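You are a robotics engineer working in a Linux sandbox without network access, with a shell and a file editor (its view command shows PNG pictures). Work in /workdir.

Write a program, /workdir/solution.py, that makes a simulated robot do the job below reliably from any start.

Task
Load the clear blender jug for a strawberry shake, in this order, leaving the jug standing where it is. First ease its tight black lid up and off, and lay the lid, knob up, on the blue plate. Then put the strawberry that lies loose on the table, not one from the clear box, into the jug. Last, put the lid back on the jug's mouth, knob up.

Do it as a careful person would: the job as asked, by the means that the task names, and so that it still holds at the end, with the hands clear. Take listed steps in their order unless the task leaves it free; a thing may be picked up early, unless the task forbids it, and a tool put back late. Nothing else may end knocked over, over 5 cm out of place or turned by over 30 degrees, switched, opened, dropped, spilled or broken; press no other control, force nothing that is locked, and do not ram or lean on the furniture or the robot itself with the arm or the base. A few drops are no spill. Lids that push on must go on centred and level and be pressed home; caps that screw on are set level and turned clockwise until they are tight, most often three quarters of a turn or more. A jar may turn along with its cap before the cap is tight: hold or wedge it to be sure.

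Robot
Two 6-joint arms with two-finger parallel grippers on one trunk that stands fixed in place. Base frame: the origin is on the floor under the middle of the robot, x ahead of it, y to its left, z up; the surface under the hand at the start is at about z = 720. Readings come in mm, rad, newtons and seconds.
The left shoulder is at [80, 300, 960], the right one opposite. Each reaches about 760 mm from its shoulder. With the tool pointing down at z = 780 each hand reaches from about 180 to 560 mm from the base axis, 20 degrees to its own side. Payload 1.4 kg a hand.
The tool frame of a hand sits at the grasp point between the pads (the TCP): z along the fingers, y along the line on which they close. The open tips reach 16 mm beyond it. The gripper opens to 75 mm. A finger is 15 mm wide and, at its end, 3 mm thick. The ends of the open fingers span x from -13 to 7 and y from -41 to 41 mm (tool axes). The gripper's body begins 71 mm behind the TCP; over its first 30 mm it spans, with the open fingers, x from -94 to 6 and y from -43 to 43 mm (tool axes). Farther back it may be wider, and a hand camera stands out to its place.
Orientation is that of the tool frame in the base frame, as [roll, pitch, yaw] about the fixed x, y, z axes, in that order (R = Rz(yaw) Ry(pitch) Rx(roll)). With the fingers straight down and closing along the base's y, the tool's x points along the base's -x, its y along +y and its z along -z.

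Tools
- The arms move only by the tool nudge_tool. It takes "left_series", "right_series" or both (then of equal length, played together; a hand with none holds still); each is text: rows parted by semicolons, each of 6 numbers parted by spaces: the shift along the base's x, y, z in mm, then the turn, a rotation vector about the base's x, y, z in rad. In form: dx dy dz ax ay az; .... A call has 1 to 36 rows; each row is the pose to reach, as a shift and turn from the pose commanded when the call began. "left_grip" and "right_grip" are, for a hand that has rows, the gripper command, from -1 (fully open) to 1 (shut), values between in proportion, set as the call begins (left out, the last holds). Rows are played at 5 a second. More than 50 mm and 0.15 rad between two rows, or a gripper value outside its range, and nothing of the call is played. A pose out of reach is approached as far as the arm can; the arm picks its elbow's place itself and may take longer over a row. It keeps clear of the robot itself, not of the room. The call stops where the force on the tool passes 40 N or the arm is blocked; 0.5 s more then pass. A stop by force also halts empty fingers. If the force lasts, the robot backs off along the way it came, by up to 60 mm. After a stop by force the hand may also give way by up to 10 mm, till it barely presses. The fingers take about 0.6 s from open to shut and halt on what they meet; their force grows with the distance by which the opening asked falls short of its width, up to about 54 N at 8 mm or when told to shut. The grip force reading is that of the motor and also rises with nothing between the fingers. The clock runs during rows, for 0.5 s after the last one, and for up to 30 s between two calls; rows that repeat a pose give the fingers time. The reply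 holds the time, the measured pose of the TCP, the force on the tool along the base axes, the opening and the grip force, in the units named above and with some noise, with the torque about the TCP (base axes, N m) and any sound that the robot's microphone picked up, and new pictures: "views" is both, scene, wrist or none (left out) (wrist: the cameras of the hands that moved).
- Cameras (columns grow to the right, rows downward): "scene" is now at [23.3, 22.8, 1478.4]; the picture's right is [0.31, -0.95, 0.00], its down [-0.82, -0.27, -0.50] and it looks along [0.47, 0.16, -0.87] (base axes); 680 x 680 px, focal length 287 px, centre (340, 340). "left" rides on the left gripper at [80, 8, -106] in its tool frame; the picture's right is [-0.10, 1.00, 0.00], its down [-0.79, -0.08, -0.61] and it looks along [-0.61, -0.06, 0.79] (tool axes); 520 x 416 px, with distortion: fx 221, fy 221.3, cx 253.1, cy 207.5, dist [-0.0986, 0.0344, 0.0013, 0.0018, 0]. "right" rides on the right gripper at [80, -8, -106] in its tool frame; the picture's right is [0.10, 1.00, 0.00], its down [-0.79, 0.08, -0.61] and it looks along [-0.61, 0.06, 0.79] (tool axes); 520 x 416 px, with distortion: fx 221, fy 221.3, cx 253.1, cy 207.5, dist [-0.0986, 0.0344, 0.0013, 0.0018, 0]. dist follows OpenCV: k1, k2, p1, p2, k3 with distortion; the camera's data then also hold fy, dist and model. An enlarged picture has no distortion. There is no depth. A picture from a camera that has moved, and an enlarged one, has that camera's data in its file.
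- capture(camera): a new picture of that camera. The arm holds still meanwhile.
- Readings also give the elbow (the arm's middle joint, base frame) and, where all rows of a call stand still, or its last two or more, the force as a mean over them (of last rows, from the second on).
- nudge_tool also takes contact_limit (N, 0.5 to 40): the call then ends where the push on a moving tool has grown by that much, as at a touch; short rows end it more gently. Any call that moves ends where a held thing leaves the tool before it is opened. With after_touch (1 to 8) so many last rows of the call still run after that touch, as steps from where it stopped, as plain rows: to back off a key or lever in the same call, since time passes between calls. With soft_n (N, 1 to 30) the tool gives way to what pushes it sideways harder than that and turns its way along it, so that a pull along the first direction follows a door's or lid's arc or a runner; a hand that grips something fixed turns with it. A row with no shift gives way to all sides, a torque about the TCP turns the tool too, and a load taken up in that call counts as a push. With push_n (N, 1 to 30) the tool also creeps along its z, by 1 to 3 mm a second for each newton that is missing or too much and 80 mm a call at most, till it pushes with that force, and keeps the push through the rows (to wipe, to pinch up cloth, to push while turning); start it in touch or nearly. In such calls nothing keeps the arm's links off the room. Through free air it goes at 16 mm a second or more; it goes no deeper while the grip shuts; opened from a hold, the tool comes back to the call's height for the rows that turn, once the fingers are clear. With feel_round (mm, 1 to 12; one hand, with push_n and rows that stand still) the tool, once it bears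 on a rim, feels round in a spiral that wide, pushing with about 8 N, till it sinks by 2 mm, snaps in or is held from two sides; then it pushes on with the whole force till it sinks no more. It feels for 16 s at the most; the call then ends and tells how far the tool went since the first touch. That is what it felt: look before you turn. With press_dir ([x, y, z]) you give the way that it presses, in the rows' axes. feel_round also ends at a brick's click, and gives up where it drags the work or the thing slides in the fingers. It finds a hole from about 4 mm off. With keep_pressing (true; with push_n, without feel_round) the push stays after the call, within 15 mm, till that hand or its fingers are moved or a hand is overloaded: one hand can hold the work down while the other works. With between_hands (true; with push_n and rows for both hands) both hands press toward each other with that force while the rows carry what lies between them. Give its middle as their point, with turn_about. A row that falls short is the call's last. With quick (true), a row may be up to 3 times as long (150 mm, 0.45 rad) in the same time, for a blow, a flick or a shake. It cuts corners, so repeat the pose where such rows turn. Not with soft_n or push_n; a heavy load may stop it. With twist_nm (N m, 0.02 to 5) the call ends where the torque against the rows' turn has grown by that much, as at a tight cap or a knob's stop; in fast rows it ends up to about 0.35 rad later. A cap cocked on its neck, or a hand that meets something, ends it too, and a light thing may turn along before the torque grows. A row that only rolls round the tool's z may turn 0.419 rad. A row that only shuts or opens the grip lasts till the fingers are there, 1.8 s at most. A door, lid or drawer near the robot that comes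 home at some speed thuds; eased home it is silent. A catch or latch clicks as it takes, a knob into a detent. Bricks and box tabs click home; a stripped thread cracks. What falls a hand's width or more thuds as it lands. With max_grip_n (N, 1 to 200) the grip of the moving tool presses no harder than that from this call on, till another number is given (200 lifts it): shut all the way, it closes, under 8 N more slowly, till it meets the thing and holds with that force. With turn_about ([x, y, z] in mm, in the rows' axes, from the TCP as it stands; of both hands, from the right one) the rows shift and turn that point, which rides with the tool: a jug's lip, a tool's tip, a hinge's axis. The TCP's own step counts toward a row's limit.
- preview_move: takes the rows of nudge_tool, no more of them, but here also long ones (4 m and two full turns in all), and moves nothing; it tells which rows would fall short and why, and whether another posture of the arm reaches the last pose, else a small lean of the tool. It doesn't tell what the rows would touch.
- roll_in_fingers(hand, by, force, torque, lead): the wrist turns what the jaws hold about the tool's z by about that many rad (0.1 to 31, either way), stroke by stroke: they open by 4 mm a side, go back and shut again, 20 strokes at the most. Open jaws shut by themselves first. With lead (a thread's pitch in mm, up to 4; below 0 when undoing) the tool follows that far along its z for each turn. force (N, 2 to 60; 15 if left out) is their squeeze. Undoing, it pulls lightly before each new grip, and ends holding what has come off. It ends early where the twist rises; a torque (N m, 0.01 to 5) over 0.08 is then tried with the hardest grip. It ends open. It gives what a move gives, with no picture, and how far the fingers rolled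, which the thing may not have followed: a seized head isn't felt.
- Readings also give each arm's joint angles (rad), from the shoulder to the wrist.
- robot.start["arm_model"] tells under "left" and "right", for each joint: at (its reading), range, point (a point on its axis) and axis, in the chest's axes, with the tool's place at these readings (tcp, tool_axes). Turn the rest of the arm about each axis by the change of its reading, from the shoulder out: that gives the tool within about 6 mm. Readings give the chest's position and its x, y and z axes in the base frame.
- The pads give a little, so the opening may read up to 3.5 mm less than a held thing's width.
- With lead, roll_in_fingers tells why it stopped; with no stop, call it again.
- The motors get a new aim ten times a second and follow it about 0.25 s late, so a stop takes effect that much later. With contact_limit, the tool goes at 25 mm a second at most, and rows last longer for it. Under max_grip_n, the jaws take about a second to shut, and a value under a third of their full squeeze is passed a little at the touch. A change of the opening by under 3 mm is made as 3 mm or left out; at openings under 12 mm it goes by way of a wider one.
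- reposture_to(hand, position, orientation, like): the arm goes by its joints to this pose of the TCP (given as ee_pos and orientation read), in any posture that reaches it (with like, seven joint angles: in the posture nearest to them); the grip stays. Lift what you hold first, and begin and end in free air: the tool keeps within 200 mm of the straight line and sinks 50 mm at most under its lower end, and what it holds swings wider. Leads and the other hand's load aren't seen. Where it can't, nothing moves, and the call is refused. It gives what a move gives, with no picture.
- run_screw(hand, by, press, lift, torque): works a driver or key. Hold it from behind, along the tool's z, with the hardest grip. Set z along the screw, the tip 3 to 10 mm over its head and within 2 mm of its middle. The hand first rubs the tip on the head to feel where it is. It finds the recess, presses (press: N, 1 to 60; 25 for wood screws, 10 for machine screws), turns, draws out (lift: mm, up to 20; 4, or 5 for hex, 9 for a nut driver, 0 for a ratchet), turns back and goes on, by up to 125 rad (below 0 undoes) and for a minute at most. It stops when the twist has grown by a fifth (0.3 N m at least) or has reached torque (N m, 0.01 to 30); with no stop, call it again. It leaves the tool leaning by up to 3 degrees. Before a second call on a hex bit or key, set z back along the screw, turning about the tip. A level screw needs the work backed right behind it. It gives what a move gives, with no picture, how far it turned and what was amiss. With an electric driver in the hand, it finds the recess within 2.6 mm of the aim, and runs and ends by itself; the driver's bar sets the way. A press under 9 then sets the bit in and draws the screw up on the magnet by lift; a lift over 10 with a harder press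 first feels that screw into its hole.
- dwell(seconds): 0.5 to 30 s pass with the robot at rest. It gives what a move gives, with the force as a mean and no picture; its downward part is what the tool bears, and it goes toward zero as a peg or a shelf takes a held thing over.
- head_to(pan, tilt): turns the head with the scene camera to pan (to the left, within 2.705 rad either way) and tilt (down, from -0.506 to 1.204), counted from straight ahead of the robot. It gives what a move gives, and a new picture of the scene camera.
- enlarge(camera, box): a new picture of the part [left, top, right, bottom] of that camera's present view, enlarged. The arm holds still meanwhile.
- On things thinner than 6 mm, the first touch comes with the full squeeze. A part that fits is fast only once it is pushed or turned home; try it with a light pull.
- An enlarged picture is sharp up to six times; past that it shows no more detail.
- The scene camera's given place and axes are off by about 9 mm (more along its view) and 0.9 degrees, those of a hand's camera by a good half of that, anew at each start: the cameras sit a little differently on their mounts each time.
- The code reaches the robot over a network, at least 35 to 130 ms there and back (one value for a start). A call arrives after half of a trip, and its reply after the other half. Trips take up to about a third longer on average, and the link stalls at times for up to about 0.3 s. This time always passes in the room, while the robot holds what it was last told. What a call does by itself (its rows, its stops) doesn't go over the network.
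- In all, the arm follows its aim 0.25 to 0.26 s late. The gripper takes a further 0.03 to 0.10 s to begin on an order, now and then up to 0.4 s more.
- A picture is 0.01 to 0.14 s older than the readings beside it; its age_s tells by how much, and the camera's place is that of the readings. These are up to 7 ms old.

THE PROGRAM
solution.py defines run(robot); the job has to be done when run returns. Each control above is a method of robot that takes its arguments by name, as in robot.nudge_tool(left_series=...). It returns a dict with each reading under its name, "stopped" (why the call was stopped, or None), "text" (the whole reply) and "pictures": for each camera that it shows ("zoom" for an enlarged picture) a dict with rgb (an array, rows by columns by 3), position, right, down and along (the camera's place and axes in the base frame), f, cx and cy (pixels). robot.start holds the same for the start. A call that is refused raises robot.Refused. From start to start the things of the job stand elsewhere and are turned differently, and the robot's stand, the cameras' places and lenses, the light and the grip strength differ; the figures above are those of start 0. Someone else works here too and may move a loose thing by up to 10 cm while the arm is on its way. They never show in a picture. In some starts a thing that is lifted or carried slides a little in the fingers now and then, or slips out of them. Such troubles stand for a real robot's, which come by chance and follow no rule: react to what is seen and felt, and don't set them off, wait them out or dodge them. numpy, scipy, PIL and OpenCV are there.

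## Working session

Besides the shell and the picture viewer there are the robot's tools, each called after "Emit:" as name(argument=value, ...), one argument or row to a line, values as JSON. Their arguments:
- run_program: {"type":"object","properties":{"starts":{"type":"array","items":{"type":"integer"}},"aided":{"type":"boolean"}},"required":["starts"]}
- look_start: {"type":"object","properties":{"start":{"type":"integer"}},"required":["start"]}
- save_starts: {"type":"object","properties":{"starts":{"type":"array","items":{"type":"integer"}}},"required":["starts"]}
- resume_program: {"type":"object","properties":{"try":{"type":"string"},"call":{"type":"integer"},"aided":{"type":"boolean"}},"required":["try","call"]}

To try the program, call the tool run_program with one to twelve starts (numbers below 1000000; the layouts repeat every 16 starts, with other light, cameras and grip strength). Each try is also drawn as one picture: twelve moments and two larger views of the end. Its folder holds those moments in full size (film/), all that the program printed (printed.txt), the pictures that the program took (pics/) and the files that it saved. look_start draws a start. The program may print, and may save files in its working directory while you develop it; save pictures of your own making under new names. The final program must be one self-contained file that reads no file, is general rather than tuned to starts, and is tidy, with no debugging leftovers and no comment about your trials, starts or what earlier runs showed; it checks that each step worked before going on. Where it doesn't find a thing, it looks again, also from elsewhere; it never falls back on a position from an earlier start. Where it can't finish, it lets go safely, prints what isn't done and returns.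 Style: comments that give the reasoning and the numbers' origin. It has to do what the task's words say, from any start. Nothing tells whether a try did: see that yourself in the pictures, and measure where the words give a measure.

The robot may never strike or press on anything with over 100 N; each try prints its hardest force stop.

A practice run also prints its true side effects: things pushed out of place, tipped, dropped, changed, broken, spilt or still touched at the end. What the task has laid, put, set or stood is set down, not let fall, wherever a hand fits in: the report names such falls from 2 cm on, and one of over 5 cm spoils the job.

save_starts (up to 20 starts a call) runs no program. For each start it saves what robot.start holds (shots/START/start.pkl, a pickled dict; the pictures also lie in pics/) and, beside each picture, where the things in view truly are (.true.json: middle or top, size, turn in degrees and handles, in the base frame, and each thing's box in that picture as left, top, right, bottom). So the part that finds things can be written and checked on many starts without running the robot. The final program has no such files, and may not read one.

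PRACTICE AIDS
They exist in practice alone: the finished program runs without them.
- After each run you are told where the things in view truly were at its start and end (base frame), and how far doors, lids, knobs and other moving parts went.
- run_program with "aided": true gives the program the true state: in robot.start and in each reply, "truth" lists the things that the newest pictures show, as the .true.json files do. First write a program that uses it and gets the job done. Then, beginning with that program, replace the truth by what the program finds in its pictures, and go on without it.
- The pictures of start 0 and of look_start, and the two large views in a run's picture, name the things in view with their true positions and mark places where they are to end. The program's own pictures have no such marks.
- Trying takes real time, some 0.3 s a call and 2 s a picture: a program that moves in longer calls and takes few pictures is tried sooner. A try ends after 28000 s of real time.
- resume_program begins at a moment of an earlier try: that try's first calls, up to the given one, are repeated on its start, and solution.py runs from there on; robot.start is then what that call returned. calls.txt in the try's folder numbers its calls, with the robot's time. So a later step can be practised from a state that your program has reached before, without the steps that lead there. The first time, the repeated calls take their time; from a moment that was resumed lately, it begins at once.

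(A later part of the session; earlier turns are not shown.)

Emit:
run_program(
  starts=[2],
  aided=true,
)

```text
start 2: the program ran to its end; ended at 26 s after 24 calls; force stops 0; side effects: blender lid is still touched; picture: runs/009_start2/film.png
truly, at the start (base frame, mm): blender lid middle [630.0, 50.0, 932.0], turned -90.0 degrees; side plate middle [529.0, 426.0, 730.0], turned 124.0 degrees; strawberry middle [520.0, -188.0, 742.0], turned 99.0 degrees; blender jug middle [630.0, 25.0, 823.0], turned -90.0 degrees; dough ball middle [805.0, 282.0, 753.0]; pastry board middle [800.0, 280.0, 728.0], turned -88.0 degrees
truly, at the end (base frame, mm): blender lid middle [635.0, 46.0, 984.0], turned -99.0 degrees; side plate middle [529.0, 426.0, 730.0], turned 124.0 degrees; strawberry middle [520.0, -188.0, 742.0], turned 99.0 degrees; blender jug middle [631.0, 25.0, 823.0], turned -93.0 degrees; dough ball middle [805.0, 282.0, 753.0]; pastry board middle [800.0, 280.0, 728.0], turned -88.0 degrees; cooling rack middle [870.0, -110.0, 729.0], turned 0.0 degrees
 [520, -188, 742] t0 y99 | jug [630, 25, 823] t0 y-90
hover [627.8  41.5 934.8] [-2.8 -0.5] 0.73
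left t 14.00 pos [618.1  49.5 978.2] lag [  0.6   3.6 -13.5] [0.8 0.5 0.4] f [ 7.4 -2.8  1.4] w 74.90 
  #10 capture left | lid [630, 50, 932] t0 y-90 | plate [529, 426, 730] t0 y124 | strawberry [520, -188, 742] t0 y99 | jug [630, 25, 823] t0 y-90
near [625.5  46.2 934.7] [-0.5 -1. ] 0.60 tip [ 0.6 -0.1 27. ]
left t 15.20 pos [616.8  48.4 972.6] lag [  0.6   2.  -15.6] [0.6 0.9 0.2] f [ 5.8 -2.1  1.3] w 74.90 
  #12 capture left | lid [630, 50, 932] t0 y-90 | plate [529, 426, 730] t0 y124 | strawberry [520, -188, 742] t0 y99 | jug [630, 25, 823] t0 y-90
near [624.9  46.8 935.1] [-0.5 -0.9] 0.60 tip [ 0.3 -2.3 21.4]
left t 16.50 pos [615.9  50.  967.3] lag [ -0.    1.4 -14.9] [0.5 1.  0.2] f [ 5.  -3.4  0.3] w 74.90 
  #14 capture left | lid [630, 50, 932] t0 y-90 | plate [529, 426, 730] t0 y124 | strawberry [520, -188, 742] t0 y99 | jug [630, 25, 823] t0 y-90
near [626.4  47.7 935.5] [-0.6 -1.6] 0.65 tip [-1.9 -1.5 15.8]
left t 18.40 pos [615.8  50.2 966.9] lag [ -0.1   1.6 -15.3] [0.3 0.7 0.3] f [-0.7  0.3  0.9] w 49.00 
  #16 capture left | lid [633, 47, 933] t0 y-99 | plate [529, 426, 730] t0 y124 | strawberry [520, -188, 742] t0 y99 | jug [631, 25, 823] t0 y-93
held [629.5  44.8 936.1] [-0.3 -2. ] 0.61
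left t 19.80 pos [613.6  50.3 967.7] lag [ -2.3   1.7 -22.5] [0.6 1.5 0.2] f [ 3.9 -2.6 -0.4] w 49.00 
left t 21.00 pos [613.1  51.  971. ] lag [ -5.    2.5 -27.2] [1.  2.4 0.2] f [ 5.1 -2.8 -0.6] w 49.00 
left t 22.30 pos [615.3  50.2 977.6] lag [ -5.5   2.5 -28.6] [1.1 2.6 0.2] f [ 0.2  0.3 -3.7] w 49.00 
left t 23.50 pos [616.9  49.5 986. ] lag [ -4.4   1.8 -28.2] [0.9 2.3 0.2] f [-1.8  0.8 -2.9] w 49.00 
  #21 enlarge scene | lid [634, 46, 952] t1 y-99 | plate [529, 426, 730] t0 y124 | strawberry [520, -188, 742] t0 y99 | jug [631, 25, 823] t0 y-93
foot [648.2  45.  714.9] [-0.  0.] 0.48
head lid [656.2  43.3 932.9] [-1.5 -2.4] 0.59
left t 25.50 pos [ 617.2   48.4 1018.2] lag [ -4.1   0.7 -26. ] [0.9 2.  0.2] f [-4.4  1.7 -3.7] w 49.00 
  #23 enlarge scene | lid [635, 46, 984] t1 y-99 | plate [529, 426, 730] t0 y124 | strawberry [520, -188, 742] t0 y99 | jug [631, 25, 823] t0 y-93
foot [648.3  45.  714.9] [-0.  0.] 0.50
head lid [653.   43.7 968.2] [-1.9 -1.8] 0.55
  #24 capture left | lid [635, 46, 984] t1 y-99 | plate [529, 426, 730] t0 y124 | strawberry [520, -188, 742] t0 y99 | jug [631, 25, 823] t0 y-93
hand lid [630.8  43.4 987.5] [-0.4 -2.1] 0.64
```

Emit:
run_program(
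  starts=[0,1,5,7,9,12],
  aided=true,
)

```text
start 0: the program ran to its end; ended at 26 s after 26 calls; force stops 0; side effects: blender lid is still touched; picture: runs/010_start0/film.png
truly, at the start (base frame, mm): blender lid middle [430.0, 31.0, 932.0], turned -164.0 degrees; side plate middle [382.0, 375.0, 730.0], turned -49.0 degrees; strawberry middle [461.0, -255.0, 742.0], turned -140.0 degrees; blender jug middle [406.0, 24.0, 823.0], turned -164.0 degrees; dough ball middle [705.0, 232.0, 753.0]; pastry board middle [700.0, 230.0, 728.0], turned -88.0 degrees; cooling rack middle [770.0, -160.0, 729.0], turned 0.0 degrees
truly, at the end (base frame, mm): blender lid middle [431.0, 29.0, 981.0], turned -164.0 degrees; side plate middle [382.0, 375.0, 730.0], turned -49.0 degrees; strawberry middle [461.0, -255.0, 742.0], turned -140.0 degrees; blender jug middle [406.0, 24.0, 823.0], turned -164.0 degrees; dough ball middle [705.0, 232.0, 753.0]; pastry board middle [700.0, 230.0, 728.0], turned -88.0 degrees
ear [425.5  22.8 939.3] [-0.7 -0.9] 0.94 tip [ 4.9 -2.8 34.4]
left t 14.10 pos [419.8  26.1 980.5] lag [ 0.5  0.7 -4.9] [0.3 0.7 0.1] f [ 3.5 -2.8  0.3] w 75.00 
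  #12 capture left | lid [430, 31, 932] t0 y-164 | plate [382, 375, 730] t0 y-49 | strawberry [461, -255, 742] t0 y-140 | jug [406, 24, 823] t0 y-164
near [425.3  23.  939.5] [-0.7 -1. ] 0.74 tip [-0.1 -1.  23.7]
left t 15.50 pos [420.3  25.9 975.7] lag [ 0.9 -0.4 -1.4] [ 0.1  0.5 -0.2] f [ 3.8 -1.9  0.1] w 75.00 
  #14 capture left | lid [430, 31, 932] t0 y-164 | plate [382, 375, 730] t0 y-49 | strawberry [461, -255, 742] t0 y-140 | jug [406, 24, 823] t0 y-164
near [425.1  23.3 939.7] [-0.8 -1. ] 0.67 tip [ 0.6 -1.6 18.8]
left t 16.70 pos [419.6  27.5 972.5] lag [ 0.8 -0.3 -1.3] [ 0.4  0.3 -0.1] f [ 3.  -2.3  1.4] w 75.00 
  #16 capture left | lid [430, 31, 932] t0 y-164 | plate [382, 375, 730] t0 y-49 | strawberry [461, -255, 742] t0 y-140 | jug [406, 24, 823] t0 y-164
near [425.2  23.7 939.8] [-0.8 -1.1] 0.61 tip [-0.1 -0.1 15.5]
left t 18.40 pos [419.8  27.8 972.6] lag [ 1.  -0.  -1.2] [ 0.3  0.4 -0.1] f [ 1.6 -2.3  0.8] w 50.40 
  #18 capture left | lid [430, 30, 932] t0 y-164 | plate [382, 375, 730] t0 y-49 | strawberry [461, -255, 742] t0 y-140 | jug [406, 24, 823] t0 y-164
held [425.1  23.7 939.7] [-0.8 -1. ] 0.63
left t 19.80 pos [418.9  28.4 973.3] lag [ 0.1  0.6 -8.5] [ 0.4  0.7 -0.1] f [-0.5 -0.5 -2.5] w 50.40 
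left t 21.00 pos [417.3  30.  975.4] lag [ -2.4   2.8 -14.4] [ 1.3  1.8 -0.1] f [ 0.4  0.3 -3.6] w 50.40 
left t 22.20 pos [418.8  29.3 983. ] lag [ -3.4   4.3 -14.8] [ 1.5  2.  -0.1] f [ 0.4 -0.7 -2.5] w 50.40 
left t 23.40 pos [421.1  26.2 992.3] lag [ -2.1   2.7 -13.5] [ 1.2  1.7 -0.1] f [-0.5  0.7 -3. ] w 50.40 
  #23 enlarge scene | lid [431, 29, 951] t0 y-164 | plate [382, 375, 730] t0 y-49 | strawberry [461, -255, 742] t0 y-140 | jug [406, 24, 823] t0 y-164
foot [427.4  19.9 731.5] [-0. -0.] 0.27
head lid [429.7  16.1 955.2] [ 0.2 -1.7] 0.67
left t 25.10 pos [ 421.5   26.4 1022.4] lag [ -1.7   2.9 -13.4] [ 1.3  1.8 -0.1] f [ 0.1 -1.  -3.2] w 50.40 
  #25 enlarge scene | lid [431, 29, 981] t0 y-164 | plate [382, 375, 730] t0 y-49 | strawberry [461, -255, 742] t0 y-140 | jug [406, 24, 823] t0 y-164
foot [446.4  19.7 731.5] [0. 0.] 0.32
head lid [430.1  15.6 984.3] [-0.  -1.4] 0.65
  #26 capture left | lid [431, 29, 981] t0 y-164 | plate [382, 375, 730] t0 y-49 | strawberry [461, -255, 742] t0 y-140 | jug [406, 24, 823] t0 y-164
hand lid [427.5  20.7 987.7] [-1.5  1.2] 0.62

start 1: the program ran to its end; ended at 25 s after 26 calls; force stops 0; side effects: blender lid is still touched; picture: runs/010_start1/film.png
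truly, at the start (base frame, mm): blender lid middle [518.0, 47.0, 932.0], turned 112.0 degrees; side plate middle [487.0, 416.0, 730.0], turned 113.0 degrees; strawberry middle [615.0, -133.0, 742.0], turned 8.0 degrees; blender jug middle [509.0, 70.0, 823.0], turned 112.0 degrees; dough ball middle [805.0, 282.0, 753.0]; pastry board middle [800.0, 280.0, 728.0], turned -88.0 degrees
truly, at the end (base frame, mm): blender lid middle [519.0, 45.0, 984.0], turned 112.0 degrees; side plate middle [487.0, 416.0, 730.0], turned 113.0 degrees; strawberry middle [615.0, -133.0, 742.0], turned 8.0 degrees; blender jug middle [509.0, 70.0, 823.0], turned 112.0 degrees
133, 742] t0 y8 | jug [509, 70, 823] t0 y112
near [518.3  48.4 923. ] [-0.4 -0.7] 0.80 tip [ 4.5 -3.1 45.1]
left t 14.40 pos [512.4  50.4 959.4] lag [-1.   0.7 -1. ] [ 0.1 -0.3  0.5] f [ 0.9 -0.6  1.4] w 75.10 
  #12 capture left | lid [518, 47, 932] t0 y112 | plate [487, 416, 730] t0 y113 | strawberry [615, -133, 742] t0 y8 | jug [509, 70, 823] t0 y112
near [518.8  48.7 923.4] [-0.8 -1.8] 0.71 tip [-0.6 -1.5 18.7]
left t 15.50 pos [514.3  50.2 951.9] lag [ 0.7 -1.1 -5.1] [0.2 0.2 0.2] f [ 3.8 -2.8  1.5] w 75.10 
  #14 capture left | lid [518, 47, 932] t0 y112 | plate [487, 416, 730] t0 y113 | strawberry [615, -133, 742] t0 y8 | jug [509, 70, 823] t0 y112
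near [518.9  49.2 923.7] [-0.8 -1.7] 0.53 tip [ 1.4 -2.2 11. ]
left t 16.50 pos [513.6  51.2 952.8] lag [ 1.7 -2.4 -8.6] [0.1 0.1 0. ] f [ 3.9 -2.4  0. ] w 75.10 
  #16 capture left | lid [518, 47, 932] t0 y112 | plate [487, 416, 730] t0 y113 | strawberry [615, -133, 742] t0 y8 | jug [509, 70, 823] t0 y112
near [519.2  50.2 923.8] [-0.6 -1.5] 0.55 tip [ 0.5 -2.3 11.9]
left t 18.20 pos [512.   52.6 952.4] lag [ 0.1 -1.  -9. ] [0.2 0.2 0. ] f [ 2.3 -1.5 -0.6] w 50.20 
  #18 capture left | lid [516, 46, 932] t0 y112 | plate [487, 416, 730] t0 y113 | strawberry [615, -133, 742] t0 y8 | jug [509, 70, 823] t0 y112
held [517.5  49.1 923.9] [-0.9 -1.5] 0.58
left t 19.50 pos [510.1  53.6 953.7] lag [ -1.8  -0.  -15.7] [0.6 0.7 0. ] f [ 1.8 -1.1 -3.3] w 50.20 
left t 20.60 pos [509.4  53.6 957.3] lag [ -4.4   1.  -20.1] [1.1 1.6 0. ] f [ 0.6 -0.7 -3.1] w 50.20 
left t 21.80 pos [510.5  53.8 965.6] lag [ -5.9   2.2 -19.8] [ 1.4  2.  -0. ] f [ 0.8 -0.6 -2.5] w 50.20 
left t 22.90 pos [512.5  52.6 972.7] lag [ -5.4   2.2 -20.7] [ 1.2  1.8 -0.1] f [-2.1  0.  -3. ] w 50.20 
  #23 enlarge scene | lid [517, 46, 952] t0 y112 | plate [487, 416, 730] t0 y113 | strawberry [615, -133, 742] t0 y8 | jug [509, 70, 823] t0 y112
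foot [511.6  47.8 728.9] [0. 0.] 0.37
head lid [512.9  44.1 952.7] [ 0.4 -1.2] 0.61
left t 24.60 pos [ 515.    51.2 1004. ] lag [ -2.9   0.8 -19.4] [ 1.1  1.5 -0.1] f [-0.3  0.1 -2.8] w 50.20 
  #25 enlarge scene | lid [519, 45, 984] t1 y112 | plate [487, 416, 730] t0 y113 | strawberry [615, -133, 742] t0 y8 | jug [509, 70, 823] t0 y112
foot [511.6  47.8 728.9] [0. 0.] 0.38
head lid [516.3  41.8 983.3] [ 0.  -1.3] 0.62
  #26 capture left | lid [519, 45, 984] t1 y112 | plate [487, 416, 730] t0 y113 | strawberry [615, -133, 742] t0 y8 | jug [509, 70, 823] t0 y112
hand lid [520.5  47.3 975.8] [-1.  -2.6] 0.64

start 5: the program ran to its end; ended at 24 s after 23 calls; force stops 0; side effects: blender lid is still touched; picture: runs/010_start5/film.png
truly, at the start (base frame, mm): blender lid middle [580.0, 0.0, 932.0], turned -90.0 degrees; side plate middle [435.0, 322.0, 730.0], turned 54.0 degrees; strawberry middle [422.0, -108.0, 742.0], turned 147.0 degrees; blender jug middle [580.0, -25.0, 823.0], turned -90.0 degrees; dough ball middle [755.0, 232.0, 753.0]; pastry board middle [750.0, 230.0, 728.0], turned -88.0 degrees
truly, at the end (base frame, mm): blender lid middle [579.0, -1.0, 984.0], turned -90.0 degrees; side plate middle [435.0, 322.0, 730.0], turned 54.0 degrees; strawberry middle [422.0, -108.0, 742.0], turned 147.0 degrees; blender jug middle [580.0, -25.0, 823.0], turned -90.0 degrees; dough ball middle [755.0, 232.0, 753.0]; pastry board middle [750.0, 230.0, 728.0], turned -88.0 degrees; cooling rack middle [820.0, -160.0, 729.0], turned 0.0 degrees
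 -3. ] w 75.00 
  #8 capture left | lid [580, 0, 932] t0 y-90 | plate [435, 322, 730] t0 y54 | strawberry [422, -108, 742] t0 y147 | jug [580, -25, 823] t0 y-90
hover [581.5  -3.7 928. ] [1.  0.4] 0.75
left t 13.30 pos [576.4  -0.7 984.1] lag [0.9 2.  0.3] [-0.6 -0.2  0.3] f [-3.1  1.9  0.1] w 75.00 
  #10 capture left | lid [580, 0, 932] t0 y-90 | plate [435, 322, 730] t0 y54 | strawberry [422, -108, 742] t0 y147 | jug [580, -25, 823] t0 y-90
near [580.5  -3.8 927.6] [-0.9 -1.7] 0.88 tip [ 2.8 -1.  39.4]
left t 14.80 pos [576.   -1.1 958.4] lag [ 3.6  0.7 -9.7] [-0.1  0.5  0.3] f [ 6.1 -3.4  1.9] w 75.00 
  #12 capture left | lid [580, 0, 932] t0 y-90 | plate [435, 322, 730] t0 y54 | strawberry [422, -108, 742] t0 y147 | jug [580, -25, 823] t0 y-90
near [580.2  -3.7 928.9] [-1.  -1.9] 0.62 tip [ 2.5 -1.1 12.6]
left t 16.00 pos [572.3   1.4 958.3] lag [  2.8   1.8 -12.5] [0.2 0.5 0.1] f [ 4.3 -2.2  0.6] w 75.00 
  #14 capture left | lid [580, 0, 932] t0 y-90 | plate [435, 322, 730] t0 y54 | strawberry [422, -108, 742] t0 y147 | jug [580, -25, 823] t0 y-90
near [579.7  -3.7 928.7] [-0.9 -1.5] 0.58 tip [-0.6  1.3 12.9]
left t 17.80 pos [571.9   1.3 958.3] lag [  2.4   1.7 -12.5] [0.1 0.4 0.2] f [ 5.8 -2.2  0.8] w 51.10 
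  #16 capture left | lid [580, 0, 932] t0 y-90 | plate [435, 322, 730] t0 y54 | strawberry [422, -108, 742] t0 y147 | jug [580, -25, 823] t0 y-90
held [579.8  -3.3 928.7] [-0.8 -1.6] 0.60
left t 19.10 pos [569.6   1.9 959.1] lag [  0.1   2.3 -19.7] [0.4 1.  0.1] f [-1.9  1.3 -4. ] w 51.10 
left t 20.30 pos [570.3   1.5 968.8] lag [ -1.5   2.5 -18. ] [0.8 1.5 0. ] f [-6.8  4.4 -3.3] w 51.10 
left t 21.60 pos [571.    0.9 976. ] lag [ -2.4   2.1 -18.8] [ 0.9  1.7 -0. ] f [ 4.7 -2.8 -0.9] w 51.10 
  #20 enlarge scene | lid [579, 0, 950] t0 y-90 | plate [435, 322, 730] t0 y54 | strawberry [422, -108, 742] t0 y147 | jug [580, -25, 823] t0 y-90
foot [569.4  -0.7 736.1] [0. 0.] 0.46
head lid [569.5   1.4 957.9] [-0.7 -1.9] 0.57
left t 23.30 pos [ 570.8    2.1 1007.9] lag [ -2.6   3.3 -16.9] [0.7 1.4 0.1] f [-9.1  5.9 -5.4] w 51.10 
  #22 enlarge scene | lid [579, -1, 984] t0 y-90 | plate [435, 322, 730] t0 y54 | strawberry [422, -108, 742] t0 y147 | jug [580, -25, 823] t0 y-90
foot [569.5  -0.7 736.1] [0. 0.] 0.46
head lid [567.2   1.6 992.4] [-0.8 -1.3] 0.64
  #23 capture left | lid [579, -1, 984] t0 y-90 | plate [435, 322, 730] t0 y54 | strawberry [422, -108, 742] t0 y147 | jug [580, -25, 823] t0 y-90
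hand lid [580.3  -5.8 977.3] [-2.   0.9] 0.63

start 7: the program ran to its end; ended at 26 s after 25 calls; force stops 0; side effects: blender lid is still touched; picture: runs/010_start7/film.png
truly, at the start (base frame, mm): blender lid middle [476.0, 27.0, 932.0], turned -2.0 degrees; side plate middle [463.0, 307.0, 730.0], turned -32.0 degrees; strawberry middle [380.0, -167.0, 742.0], turned -34.0 degrees; blender jug middle [501.0, 26.0, 823.0], turned -2.0 degrees; dough ball middle [755.0, 232.0, 753.0]; pastry board middle [750.0, 230.0, 728.0], turned -88.0 degrees
truly, at the end (base frame, mm): blender lid middle [476.0, 24.0, 985.0], turned -2.0 degrees; side plate middle [463.0, 307.0, 730.0], turned -32.0 degrees; strawberry middle [380.0, -167.0, 742.0], turned -34.0 degrees; blender jug middle [501.0, 26.0, 823.0], turned -2.0 degrees; dough ball middle [755.0, 232.0, 753.0]; pastry board middle [750.0, 230.0, 728.0], turned -88.0 degrees
78
left t 12.80 pos [472.3  21.7 995.5] lag [1.3 2.  0.7] [-0.7 -0.2  0.1] f [0.6 0.2 2.6] w 75.10 
  #10 capture left | lid [476, 27, 932] t0 y-2 | plate [463, 307, 730] t0 y-32 | strawberry [380, -167, 742] t0 y-34 | jug [501, 26, 823] t0 y-2
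near [474.8  23.1 932. ] [0.2 0.1] 0.73 tip [ 2.5 -4.7 46.3]
left t 14.30 pos [469.   25.  970.5] lag [ 0.4  0.8 -2.1] [-0.8 -0.6 -0. ] f [ 0.1 -0.4  2.6] w 75.10 
  #12 capture left | lid [476, 27, 932] t0 y-2 | plate [463, 307, 730] t0 y-32 | strawberry [380, -167, 742] t0 y-34 | jug [501, 26, 823] t0 y-2
near [474.1  23.8 931.3] [-0.9 -1. ] 0.70 tip [ 0.4 -2.5 21.9]
left t 15.50 pos [468.4  27.1 959.9] lag [ 0.2  0.2 -6.2] [ 0.  -0.1  0. ] f [ 1.6 -0.8  1.6] w 75.10 
  #14 capture left | lid [476, 27, 932] t0 y-2 | plate [463, 307, 730] t0 y-32 | strawberry [380, -167, 742] t0 y-34 | jug [501, 26, 823] t0 y-2
near [474.9  24.5 932.1] [-1.2 -1.7] 0.58 tip [-1.1 -1.  10.5]
left t 17.50 pos [468.4  27.2 959.8] lag [ 0.2  0.3 -6.3] [ 0.  -0.1  0. ] f [ 0.9 -1.4  1.6] w 51.00 
  #16 capture left | lid [475, 25, 932] t0 y-2 | plate [463, 307, 730] t0 y-32 | strawberry [380, -167, 742] t0 y-34 | jug [501, 26, 823] t0 y-2
held [473.4  22.6 932. ] [-1.  -1.6] 0.59
left t 18.90 pos [466.   28.3 961.4] lag [ -2.2   1.4 -12.7] [0.5 0.7 0. ] f [-1.9  1.9 -2.6] w 51.00 
left t 20.10 pos [466.7  28.5 964.1] lag [ -3.9   2.7 -18. ] [1.1 1.6 0. ] f [-4.   4.  -4.8] w 51.00 
left t 21.30 pos [469.6  26.4 969.9] lag [ -2.7   1.9 -20.2] [1.  1.5 0.1] f [ 3.5 -2.6 -1.2] w 51.00 
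left t 22.50 pos [467.1  28.5 975.8] lag [ -4.    3.2 -22.3] [1.1 1.8 0. ] f [ 0.3  0.4 -3.2] w 51.00 
left t 23.80 pos [468.3  26.3 984.4] lag [ -4.1   2.3 -21.7] [ 1.   1.7 -0.1] f [ 0.1  0.5 -3.1] w 51.00 
  #22 enlarge scene | lid [475, 25, 956] t0 y-2 | plate [463, 307, 730] t0 y-32 | strawberry [380, -167, 742] t0 y-34 | jug [501, 26, 823] t0 y-2
foot [466.7  23.1 729.7] [-0.  0.] 0.39
head lid [469.7  22.4 956.2] [-1.3 -0.6] 0.63
left t 25.50 pos [ 469.7   25.8 1013.4] lag [ -2.7   1.8 -22.7] [ 1.   1.7 -0.1] f [-2.   0.6 -4.1] w 51.00 
  #24 enlarge scene | lid [476, 24, 985] t0 y-2 | plate [463, 307, 730] t0 y-32 | strawberry [380, -167, 742] t0 y-34 | jug [501, 26, 823] t0 y-2
foot [466.7  23.2 729.7] [-0.  0.] 0.38
head lid [471.2  22.  985.7] [-1.1 -0.8] 0.61
  #25 capture left | lid [476, 24, 985] t0 y-2 | plate [463, 307, 730] t0 y-32 | strawberry [380, -167, 742] t0 y-34 | jug [501, 26, 823] t0 y-2
hand lid [474.9  21.2 985.7] [-1.  -1.5] 0.63

start 9: the program ran to its end; ended at 25 s after 23 calls; force stops 0; side effects: blender lid is still touched; picture: runs/010_start9/film.png
truly, at the start (base frame, mm): blender lid middle [487.0, -119.0, 932.0], turned -174.0 degrees; side plate middle [491.0, 169.0, 730.0], turned -157.0 degrees; strawberry middle [462.0, -290.0, 742.0], turned -171.0 degrees; blender jug middle [462.0, -122.0, 823.0], turned -174.0 degrees; dough ball middle [755.0, 182.0, 753.0]; pastry board middle [750.0, 180.0, 728.0], turned -88.0 degrees
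truly, at the end (base frame, mm): blender lid middle [488.0, -122.0, 993.0], turned -176.0 degrees; side plate middle [491.0, 169.0, 730.0], turned -157.0 degrees; strawberry middle [462.0, -290.0, 742.0], turned -171.0 degrees; blender jug middle [462.0, -122.0, 823.0], turned -174.0 degrees
2, -290, 742] t0 y-171 | jug [462, -122, 823] t0 y-174
hover [ 485.4 -129.3  940.4] [-1.8 -3.9] 0.84
left t 13.80 pos [ 476.1 -123.5  986.5] lag [ 1.1  1.1 -8. ] [0.6 1.  0.2] f [ 5.5 -4.9  1.3] w 74.90 
  #10 capture left | lid [487, -119, 932] t0 y-174 | plate [491, 169, 730] t0 y-157 | strawberry [462, -290, 742] t0 y-171 | jug [462, -122, 823] t0 y-174
near [ 480.5 -127.4  941.6] [-0.  -0.5] 0.79 tip [-0.4  0.  27.4]
left t 15.10 pos [ 475.9 -123.1  982.1] lag [ 1.2  1.2 -8.8] [0.5 1.1 0. ] f [ 0.1 -0.5 -0.4] w 74.90 
  #12 capture left | lid [487, -119, 932] t0 y-174 | plate [491, 169, 730] t0 y-157 | strawberry [462, -290, 742] t0 y-171 | jug [462, -122, 823] t0 y-174
near [ 480.2 -127.3  941.7] [ 0.1 -0.5] 0.72 tip [ 0.3 -0.  23.1]
left t 16.30 pos [ 474.7 -122.9  974.8] lag [ 0.2  1.5 -8.5] [0.5 1.1 0. ] f [ 1.8 -1.4  0.2] w 74.90 
  #14 capture left | lid [487, -119, 932] t0 y-174 | plate [491, 169, 730] t0 y-157 | strawberry [462, -290, 742] t0 y-171 | jug [462, -122, 823] t0 y-174
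near [ 480.5 -127.8  941.9] [-0.  -0.7] 0.71 tip [-1.1  0.7 15.7]
left t 18.60 pos [ 474.8 -123.   975.1] lag [ 0.3  1.4 -8.2] [0.7 0.8 0.1] f [ 3.3 -3.3  0.9] w 49.40 
  #16 capture left | lid [488, -120, 932] t0 y-176 | plate [491, 169, 730] t0 y-157 | strawberry [462, -290, 742] t0 y-171 | jug [462, -122, 823] t0 y-174
held [ 480.9 -128.5  942. ] [ 0.1 -0.9] 0.72
left t 20.00 pos [ 473.2 -121.2  976.9] lag [ -1.3   3.2 -14.4] [1.2 1.3 0.3] f [ 1.  -0.7 -2.3] w 49.40 
left t 21.20 pos [ 474.4 -122.4  986.5] lag [ -1.7   3.8 -12.8] [1.3 1.3 0.1] f [-0.1  3.8 -2.7] w 49.40 
left t 22.50 pos [ 474.9 -124.   999.8] lag [-1.6  2.8 -7.5] [ 0.8  0.7 -0.1] f [ 0.7  1.1 -0.3] w 49.40 
  #20 enlarge scene | lid [488, -121, 957] t1 y-176 | plate [491, 169, 730] t0 y-157 | strawberry [462, -290, 742] t0 y-171 | jug [462, -122, 823] t0 y-174
foot [ 484.8 -120.9  721.7] [-0.  0.] 0.31
head lid [ 486.8 -122.9  951.1] [-0.9 -2.1] 0.62
left t 24.30 pos [ 474.4 -122.8 1035.1] lag [-2.1  4.  -2.2] [ 0.5  0.3 -0.1] f [-5.4  6.1 -5.2] w 49.40 
  #22 enlarge scene | lid [488, -122, 993] t1 y-176 | plate [491, 169, 730] t0 y-157 | strawberry [462, -290, 742] t0 y-171 | jug [462, -122, 823] t0 y-174
foot [ 484.8 -121.1  721.7] [-0.  0.] 0.33
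head lid [ 484.6 -121.9  989.8] [-0.8 -3. ] 0.60
  #23 capture left | lid [488, -122, 993] t1 y-176 | plate [491, 169, 730] t0 y-157 | strawberry [462, -290, 742] t0 y-171 | jug [462, -122, 823] t0 y-174
hand lid [ 481.3 -128.7 1002.6] [-0.4 -1.6] 0.68

start 12: the program ran to its end; ended at 25 s after 25 calls; force stops 0; side effects: blender lid is still touched; picture: runs/010_start12/film.png
truly, at the start (base frame, mm): blender lid middle [453.0, -8.0, 932.0], turned -10.0 degrees; side plate middle [518.0, 296.0, 730.0], turned 93.0 degrees; strawberry middle [547.0, -236.0, 742.0], turned 92.0 degrees; blender jug middle [478.0, -13.0, 823.0], turned -10.0 degrees; dough ball middle [755.0, 232.0, 753.0]; pastry board middle [750.0, 230.0, 728.0], turned -88.0 degrees
truly, at the end (base frame, mm): blender lid middle [456.0, -9.0, 981.0], turned -11.0 degrees; side plate middle [518.0, 296.0, 730.0], turned 93.0 degrees; strawberry middle [547.0, -236.0, 742.0], turned 92.0 degrees; blender jug middle [478.0, -13.0, 823.0], turned -10.0 degrees

left t 12.80 pos [448.1  -5.4 984.5] lag [-3.2  0.7 -2.4] [0.1 0.  0.4] f [-2.5  2.  -0.3] w 74.90 
  #10 capture left | lid [453, -8, 932] t0 y-10 | plate [518, 296, 730] t0 y93 | strawberry [547, -236, 742] t0 y92 | jug [478, -13, 823] t0 y-10
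near [455.3  -4.1 924.3] [-0.1 -0.2] 0.94 tip [-2.2 -5.1 42.9]
left t 14.20 pos [453.1  -2.  970. ] lag [-0.5 -1.   2.1] [-0.4 -0.5  0.3] f [-0.7 -0.5  3.2] w 74.90 
  #12 capture left | lid [453, -8, 932] t0 y-10 | plate [518, 296, 730] t0 y93 | strawberry [547, -236, 742] t0 y92 | jug [478, -13, 823] t0 y-10
near [455.1  -4.4 923.6] [ 0.1 -0. ] 0.81 tip [ 2.9 -1.5 29.2]
left t 15.60 pos [450.5  -0.4 955.9] lag [-0.4 -0.7  1.5] [-0.3 -0.4  0.2] f [-1.3  0.7  1.6] w 74.90 
  #14 capture left | lid [453, -8, 932] t0 y-10 | plate [518, 296, 730] t0 y93 | strawberry [547, -236, 742] t0 y92 | jug [478, -13, 823] t0 y-10
near [454.5  -4.8 924.2] [ 0.1 -0.2] 0.68 tip [ 0.8  0.7 14.3]
left t 17.30 pos [450.2  -0.7 954.8] lag [-0.7 -1.   0.4] [-0.4 -0.3  0.1] f [-3.8  2.3 -0.4] w 50.90 
  #16 capture left | lid [453, -8, 932] t0 y-10 | plate [518, 296, 730] t0 y93 | strawberry [547, -236, 742] t0 y92 | jug [478, -13, 823] t0 y-10
held [455.   -4.5 924.1] [ 0.2 -0.2] 0.68
left t 18.60 pos [449.1   0.4 955.8] lag [-1.8  0.1 -6.6] [-0.1  0.   0.1] f [ 0.  -0.6 -0.5] w 50.90 
left t 19.70 pos [448.4   1.4 959.1] lag [ -3.6   2.2 -11.3] [0.5 0.9 0.1] f [-1.2  1.   0.5] w 50.90 
left t 20.90 pos [448.4  -0.6 962.4] lag [ -5.4   2.3 -16. ] [1.  1.6 0.1] f [ 3.2 -2.7 -0.6] w 50.90 
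left t 22.10 pos [451.1  -1.1 968.3] lag [ -4.5   1.9 -18.1] [1.2 1.8 0.2] f [ 0.1 -1.1 -3.2] w 50.90 
left t 23.30 pos [450.8  -1.2 976.1] lag [ -3.9   1.4 -18.3] [1.2 1.6 0. ] f [-2.9  2.2 -5.2] w 50.90 
  #22 enlarge scene | lid [454, -8, 953] t0 y-11 | plate [518, 296, 730] t0 y93 | strawberry [547, -236, 742] t0 y92 | jug [478, -13, 823] t0 y-10
foot [464.4  -6.4 708.4] [0. 0.] 0.32
head lid [448.7  -2.6 932.5] [-1.  -1.2] 0.62
left t 25.00 pos [ 452.4   -1.4 1004.8] lag [ -2.3   1.2 -19.6] [1.1 1.5 0. ] f [ 0.4  0.5 -2.1] w 50.90 
  #24 enlarge scene | lid [456, -9, 981] t0 y-11 | plate [518, 296, 730] t0 y93 | strawberry [547, -236, 742] t0 y92 | jug [478, -13, 823] t0 y-10
foot [445.2  -4.9 708.4] [0. 0.] 0.36
head lid [450.4  -3.3 961. ] [-1.  -1.2] 0.62
  #25 capture left | lid [456, -9, 981] t0 y-11 | plate [518, 296, 730] t0 y93 | strawberry [547, -236, 742] t0 y92 | jug [478, -13, 823] t0 y-10
hand lid [457.1  -5.2 974.5] [ 0.1 -0.1] 0.67
```

```bash
cd /workdir; ls; ls dev runs; cat dev/vis.py
```

```text
dev
pics
runs
shots
solution.py
start0
dev:
base.py
build.sh
m.png
m0.png
m1.png
m2.png
m3.png
main.py
mont.py
t.py
tail.py
util.py
vis.py

runs:
002_start14
003_start14
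004_start14
005_start14
006_start14
007_start14
008_start14
009_start2
010_start0
010_start1
010_start12
010_start5
010_start7
010_start9
import numpy as np, cv2
from scipy.spatial.transform import Rotation as Rot
UP = np.array([0.0, 0.0, 1.0])
def turn(v): return Rot.from_rotvec(v).as_matrix()
def turn_of(R): return Rot.from_matrix(R).as_rotvec()
def unit(v): return np.asarray(v, float) / np.linalg.norm(v, axis=-1, keepdims=True)

class View:
    """One picture with its camera; shift corrects the camera's place."""
    def __init__(self, pic, shift=(0, 0, 0)):
        self.rgb = np.asarray(pic["rgb"])
        self.eye = np.asarray(pic["position"], float) + shift
        self.axes = Rot.from_matrix([pic["right"], pic["down"], pic["along"]]).as_matrix()
        self.f = np.array([pic["f"], pic.get("fy") or pic["f"]], float)
        self.centre = np.array([pic["cx"], pic["cy"]], float)
        self.dist = np.asarray(pic["dist"], float) if pic.get("dist") is not None else np.zeros(5)
        self.size = np.array(self.rgb.shape[1::-1])

    def pixel(self, points):
        local = (np.asarray(points, float) - self.eye) @ self.axes.T
        depth = np.maximum(local[..., 2], 1.0)
        x, y = local[..., 0] / depth, local[..., 1] / depth
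        k1, k2, p1, p2, k3 = self.dist
        r2 = x * x + y * y
        gain = 1 + r2 * (k1 + r2 * (k2 + r2 * k3))
        bent = np.stack([x * gain + 2 * p1 * x * y + p2 * (r2 + 2 * x * x),
                         y * gain + p1 * (r2 + 2 * y * y) + 2 * p2 * x * y], -1)
        return bent * self.f + self.centre

    def ray(self, pixels):
        flat = (np.reshape(pixels, (-1, 1, 2)) - self.centre) / self.f
        xy = cv2.undistortPoints(flat, np.eye(3), self.dist).reshape(np.shape(pixels))
        return unit(np.concatenate([xy, np.ones_like(xy[..., :1])], -1) @ self.axes)

    def on_plane(self, pixels, z):
        ray = self.ray(pixels)
        return self.eye + ray * (z - self.eye[2]) / np.minimum(ray[..., 2:], -1e-6)

    def shows(self, pixels, margin=2):
        return np.all((pixels >= margin) & (pixels < self.size - 1 - margin), -1)

    def lightness(self):
        rgb = cv2.GaussianBlur(self.rgb.astype(np.float32), (0, 0), 0.7) + 20
        return np.log(rgb.max(2)) + 1 - rgb.min(2) / rgb.max(2)

def sample(image, pixels):
    where = np.asarray(pixels, np.float32).reshape(-1, pixels.shape[-2], 2)
    out = [cv2.remap(image, where[i:i + 30000], None, cv2.INTER_LINEAR, borderMode=cv2.BORDER_REPLICATE)
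           for i in range(0, len(where), 30000)]
    return np.vstack(out).reshape(pixels.shape[:-1])

def edge_offsets(image, pixels, normals, reach, wide=6):
    """For each outline point: how far out along its normal the picture steps up, and by how much."""
    steps = np.arange(-reach - wide - 0.5, reach + wide + 0.6, 0.5)
    side = normals[:, ::-1] * [1, -1]
    lines = pixels[:, None] + normals[:, None] * steps[:, None]
    profile = sum(sample(image, lines + side[:, None] * k) for k in (-1, 0, 1)) / 3
    n = 2 * wide
    window = np.lib.stride_tricks.sliding_window_view(profile, 2 * n + 1, axis=1)
    sharp = window[..., n + 2] - window[..., n - 2]
    lasting = window[..., n + 3:].min(-1) - np.median(window[..., :n - 1], -1)
    steps = steps[n:-n]
    merit = np.sqrt(np.maximum(sharp, 0) * np.maximum(lasting, 0)) * (1 - 0.5 * (steps / reach) ** 2)
    best = 1 + np.argmax(merit[:, 1:-1], 1)
    each = np.arange(len(best))
    a, b, c = (sharp[each, best + k] for k in (-1, 0, 1))
    between = np.clip((a - c) / np.minimum(2 * (a - 2 * b + c), -1e-6), -1, 1)
    return steps[best] + 0.5 * between, np.minimum(b, lasting[each, best])

def fit_edges(view, image, outline, start, spread, reaches, contrast=0.15):
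    """Moves a model's outline onto the picture's dark-to-light edges."""
    start, spread = np.asarray(start, float), np.asarray(spread, float)
    values = start.copy()
    for reach in reaches:
        place, normals = outline(values)
        pixels = view.pixel(place(values))
        offsets, rise = edge_offsets(image, pixels, normals, reach)
        seen = view.shows(pixels)
        trust = np.clip(rise / contrast - 1, 0, 1) * seen
        slopes = np.stack([np.sum((view.pixel(place(values + d)) - pixels) * normals, 1)
                           for d in np.diag(spread * 0.01)], 1) * 100
        step = np.zeros(len(values))
        for width in (reach, reach / 2, reach / 3, max(reach / 4, 0.7)):
            weight = trust / (1 + ((offsets - slopes @ step) / width) ** 2) ** 2
            step = np.linalg.solve((slopes.T * weight) @ slopes + np.eye(len(values)),
                                   (slopes.T * weight) @ offsets + (start - values) / spread)
        values += step * spread
    agree = (np.abs(offsets - slopes @ step) < 1.2) & (trust > 0.3)
    DBG.update(px=pixels, agree=agree, off=offsets - slopes @ step, nrm=normals, cov=np.sqrt(np.diag(np.linalg.inv((slopes.T * weight) @ slopes + np.eye(len(values)))))*spread)
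    return values, agree.mean()
DBG={}
def revolve(profile, count=90):
    angle = np.linspace(0, 2 * np.pi, count, endpoint=False)
    return np.array([[r * np.cos(a), r * np.sin(a), z] for r, z in profile for a in angle])
LID_TOP = revolve([(71.5, 0), (73.5, 2), (73.5, 6), (72, 8.8), (69, 10.3), (24, 16)])
KNOB = revolve([(23.5, 16), (25, 22), (24, 25.5), (20, 26.7)], 30)
SKIRT = revolve([(63, 0), (62, -12)])
LID=[LID_TOP,KNOB]; LID_OFF=[LID_TOP,KNOB,SKIRT]
FOOT = [revolve([(51, 0)])]
PLATE = [revolve([(99, 17), (99, 20)])]

def silhouette(view, points):
    pixels = view.pixel(points)
    index = cv2.convexHull(pixels.astype(np.float32), returnPoints=False).ravel()
    hull = pixels[index]
    normals = unit(np.roll(hull, -1, 0) - np.roll(hull, 1, 0))[:, ::-1] * [1, -1]
    return index, normals * np.sign(np.sum(normals * (hull - hull.mean(0))))

def lean(values): return turn([values[3], values[4], 0.0])

def fit_body(view, image, parts, start, spread, reaches, rotation=lean, contrast=0.1):
    def outline(values):
        placed = [part @ rotation(values).T + values[:3] for part in parts]
        found = [silhouette(view, points) for points in placed]
        hulls = [view.pixel(points[index]).astype(np.float32) for points, (index, _) in zip(placed, found)]
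        free = np.array([all(cv2.pointPolygonTest(other, p.tolist(), True) < -1.5 for other in hulls if other is not hull)
                         for hull in hulls for p in hull])
        points = np.vstack([part[index] for part, (index, _) in zip(parts, found)])[free]
        return (lambda v: points @ rotation(v).T + v[:3]), np.vstack([n for _, n in found])[free]
    return fit_edges(view, image, outline, start, spread, reaches, contrast)

def search_body(view, image, inside, body, guess, shifts, band=6.0, count=4):
    index, _ = silhouette(view, body + guess)
    rim = body[index][np.linspace(0, len(index) - 1, 40).astype(int)]
    outward = unit(rim * [1, 1, 0]) * band
    places = guess + shifts[:, None]
    inner, outer = view.pixel(places + rim - outward), view.pixel(places + rim + outward)
    rise = np.clip((sample(image, outer) - sample(image, inner)) / 0.4, 0, 1)
    core = sample(inside, view.pixel(places + rim[::2] * [0.6, 0.6, 1])).mean(1)
    score = np.where(view.shows(outer), rise * sample(inside, inner), 0.2).mean(1) * (0.5 + 0.5 * core)
    best = []
    for _ in range(count):
        best.append(shifts[np.argmax(score)])
        score[np.linalg.norm(shifts - best[-1], axis=1) < 1.5 * band] = -1
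    return [guess + shift for shift in best]

def grid(x, y, step, heights=(0,)):
    return np.array([[a, b, c] for a in np.arange(-x, x + 1, step) for b in np.arange(-y, y + 1, step) for c in heights], float)

def blueness(rgb):
    r, g, b = rgb.astype(np.float32).transpose(2, 0, 1)
    return (b - r) / (b + 20)
def redness(rgb):
    r, g, b = rgb.astype(np.float32).transpose(2, 0, 1)
    return (r - np.maximum(g, b)) / (r + 20)
def blackness(rgb):
    value = rgb.max(2).astype(np.float32)
    return np.clip((150 - value) / 60, 0, 1) * np.clip((0.4 - np.maximum(blueness(rgb), redness(rgb))) / 0.15, 0, 1)
```

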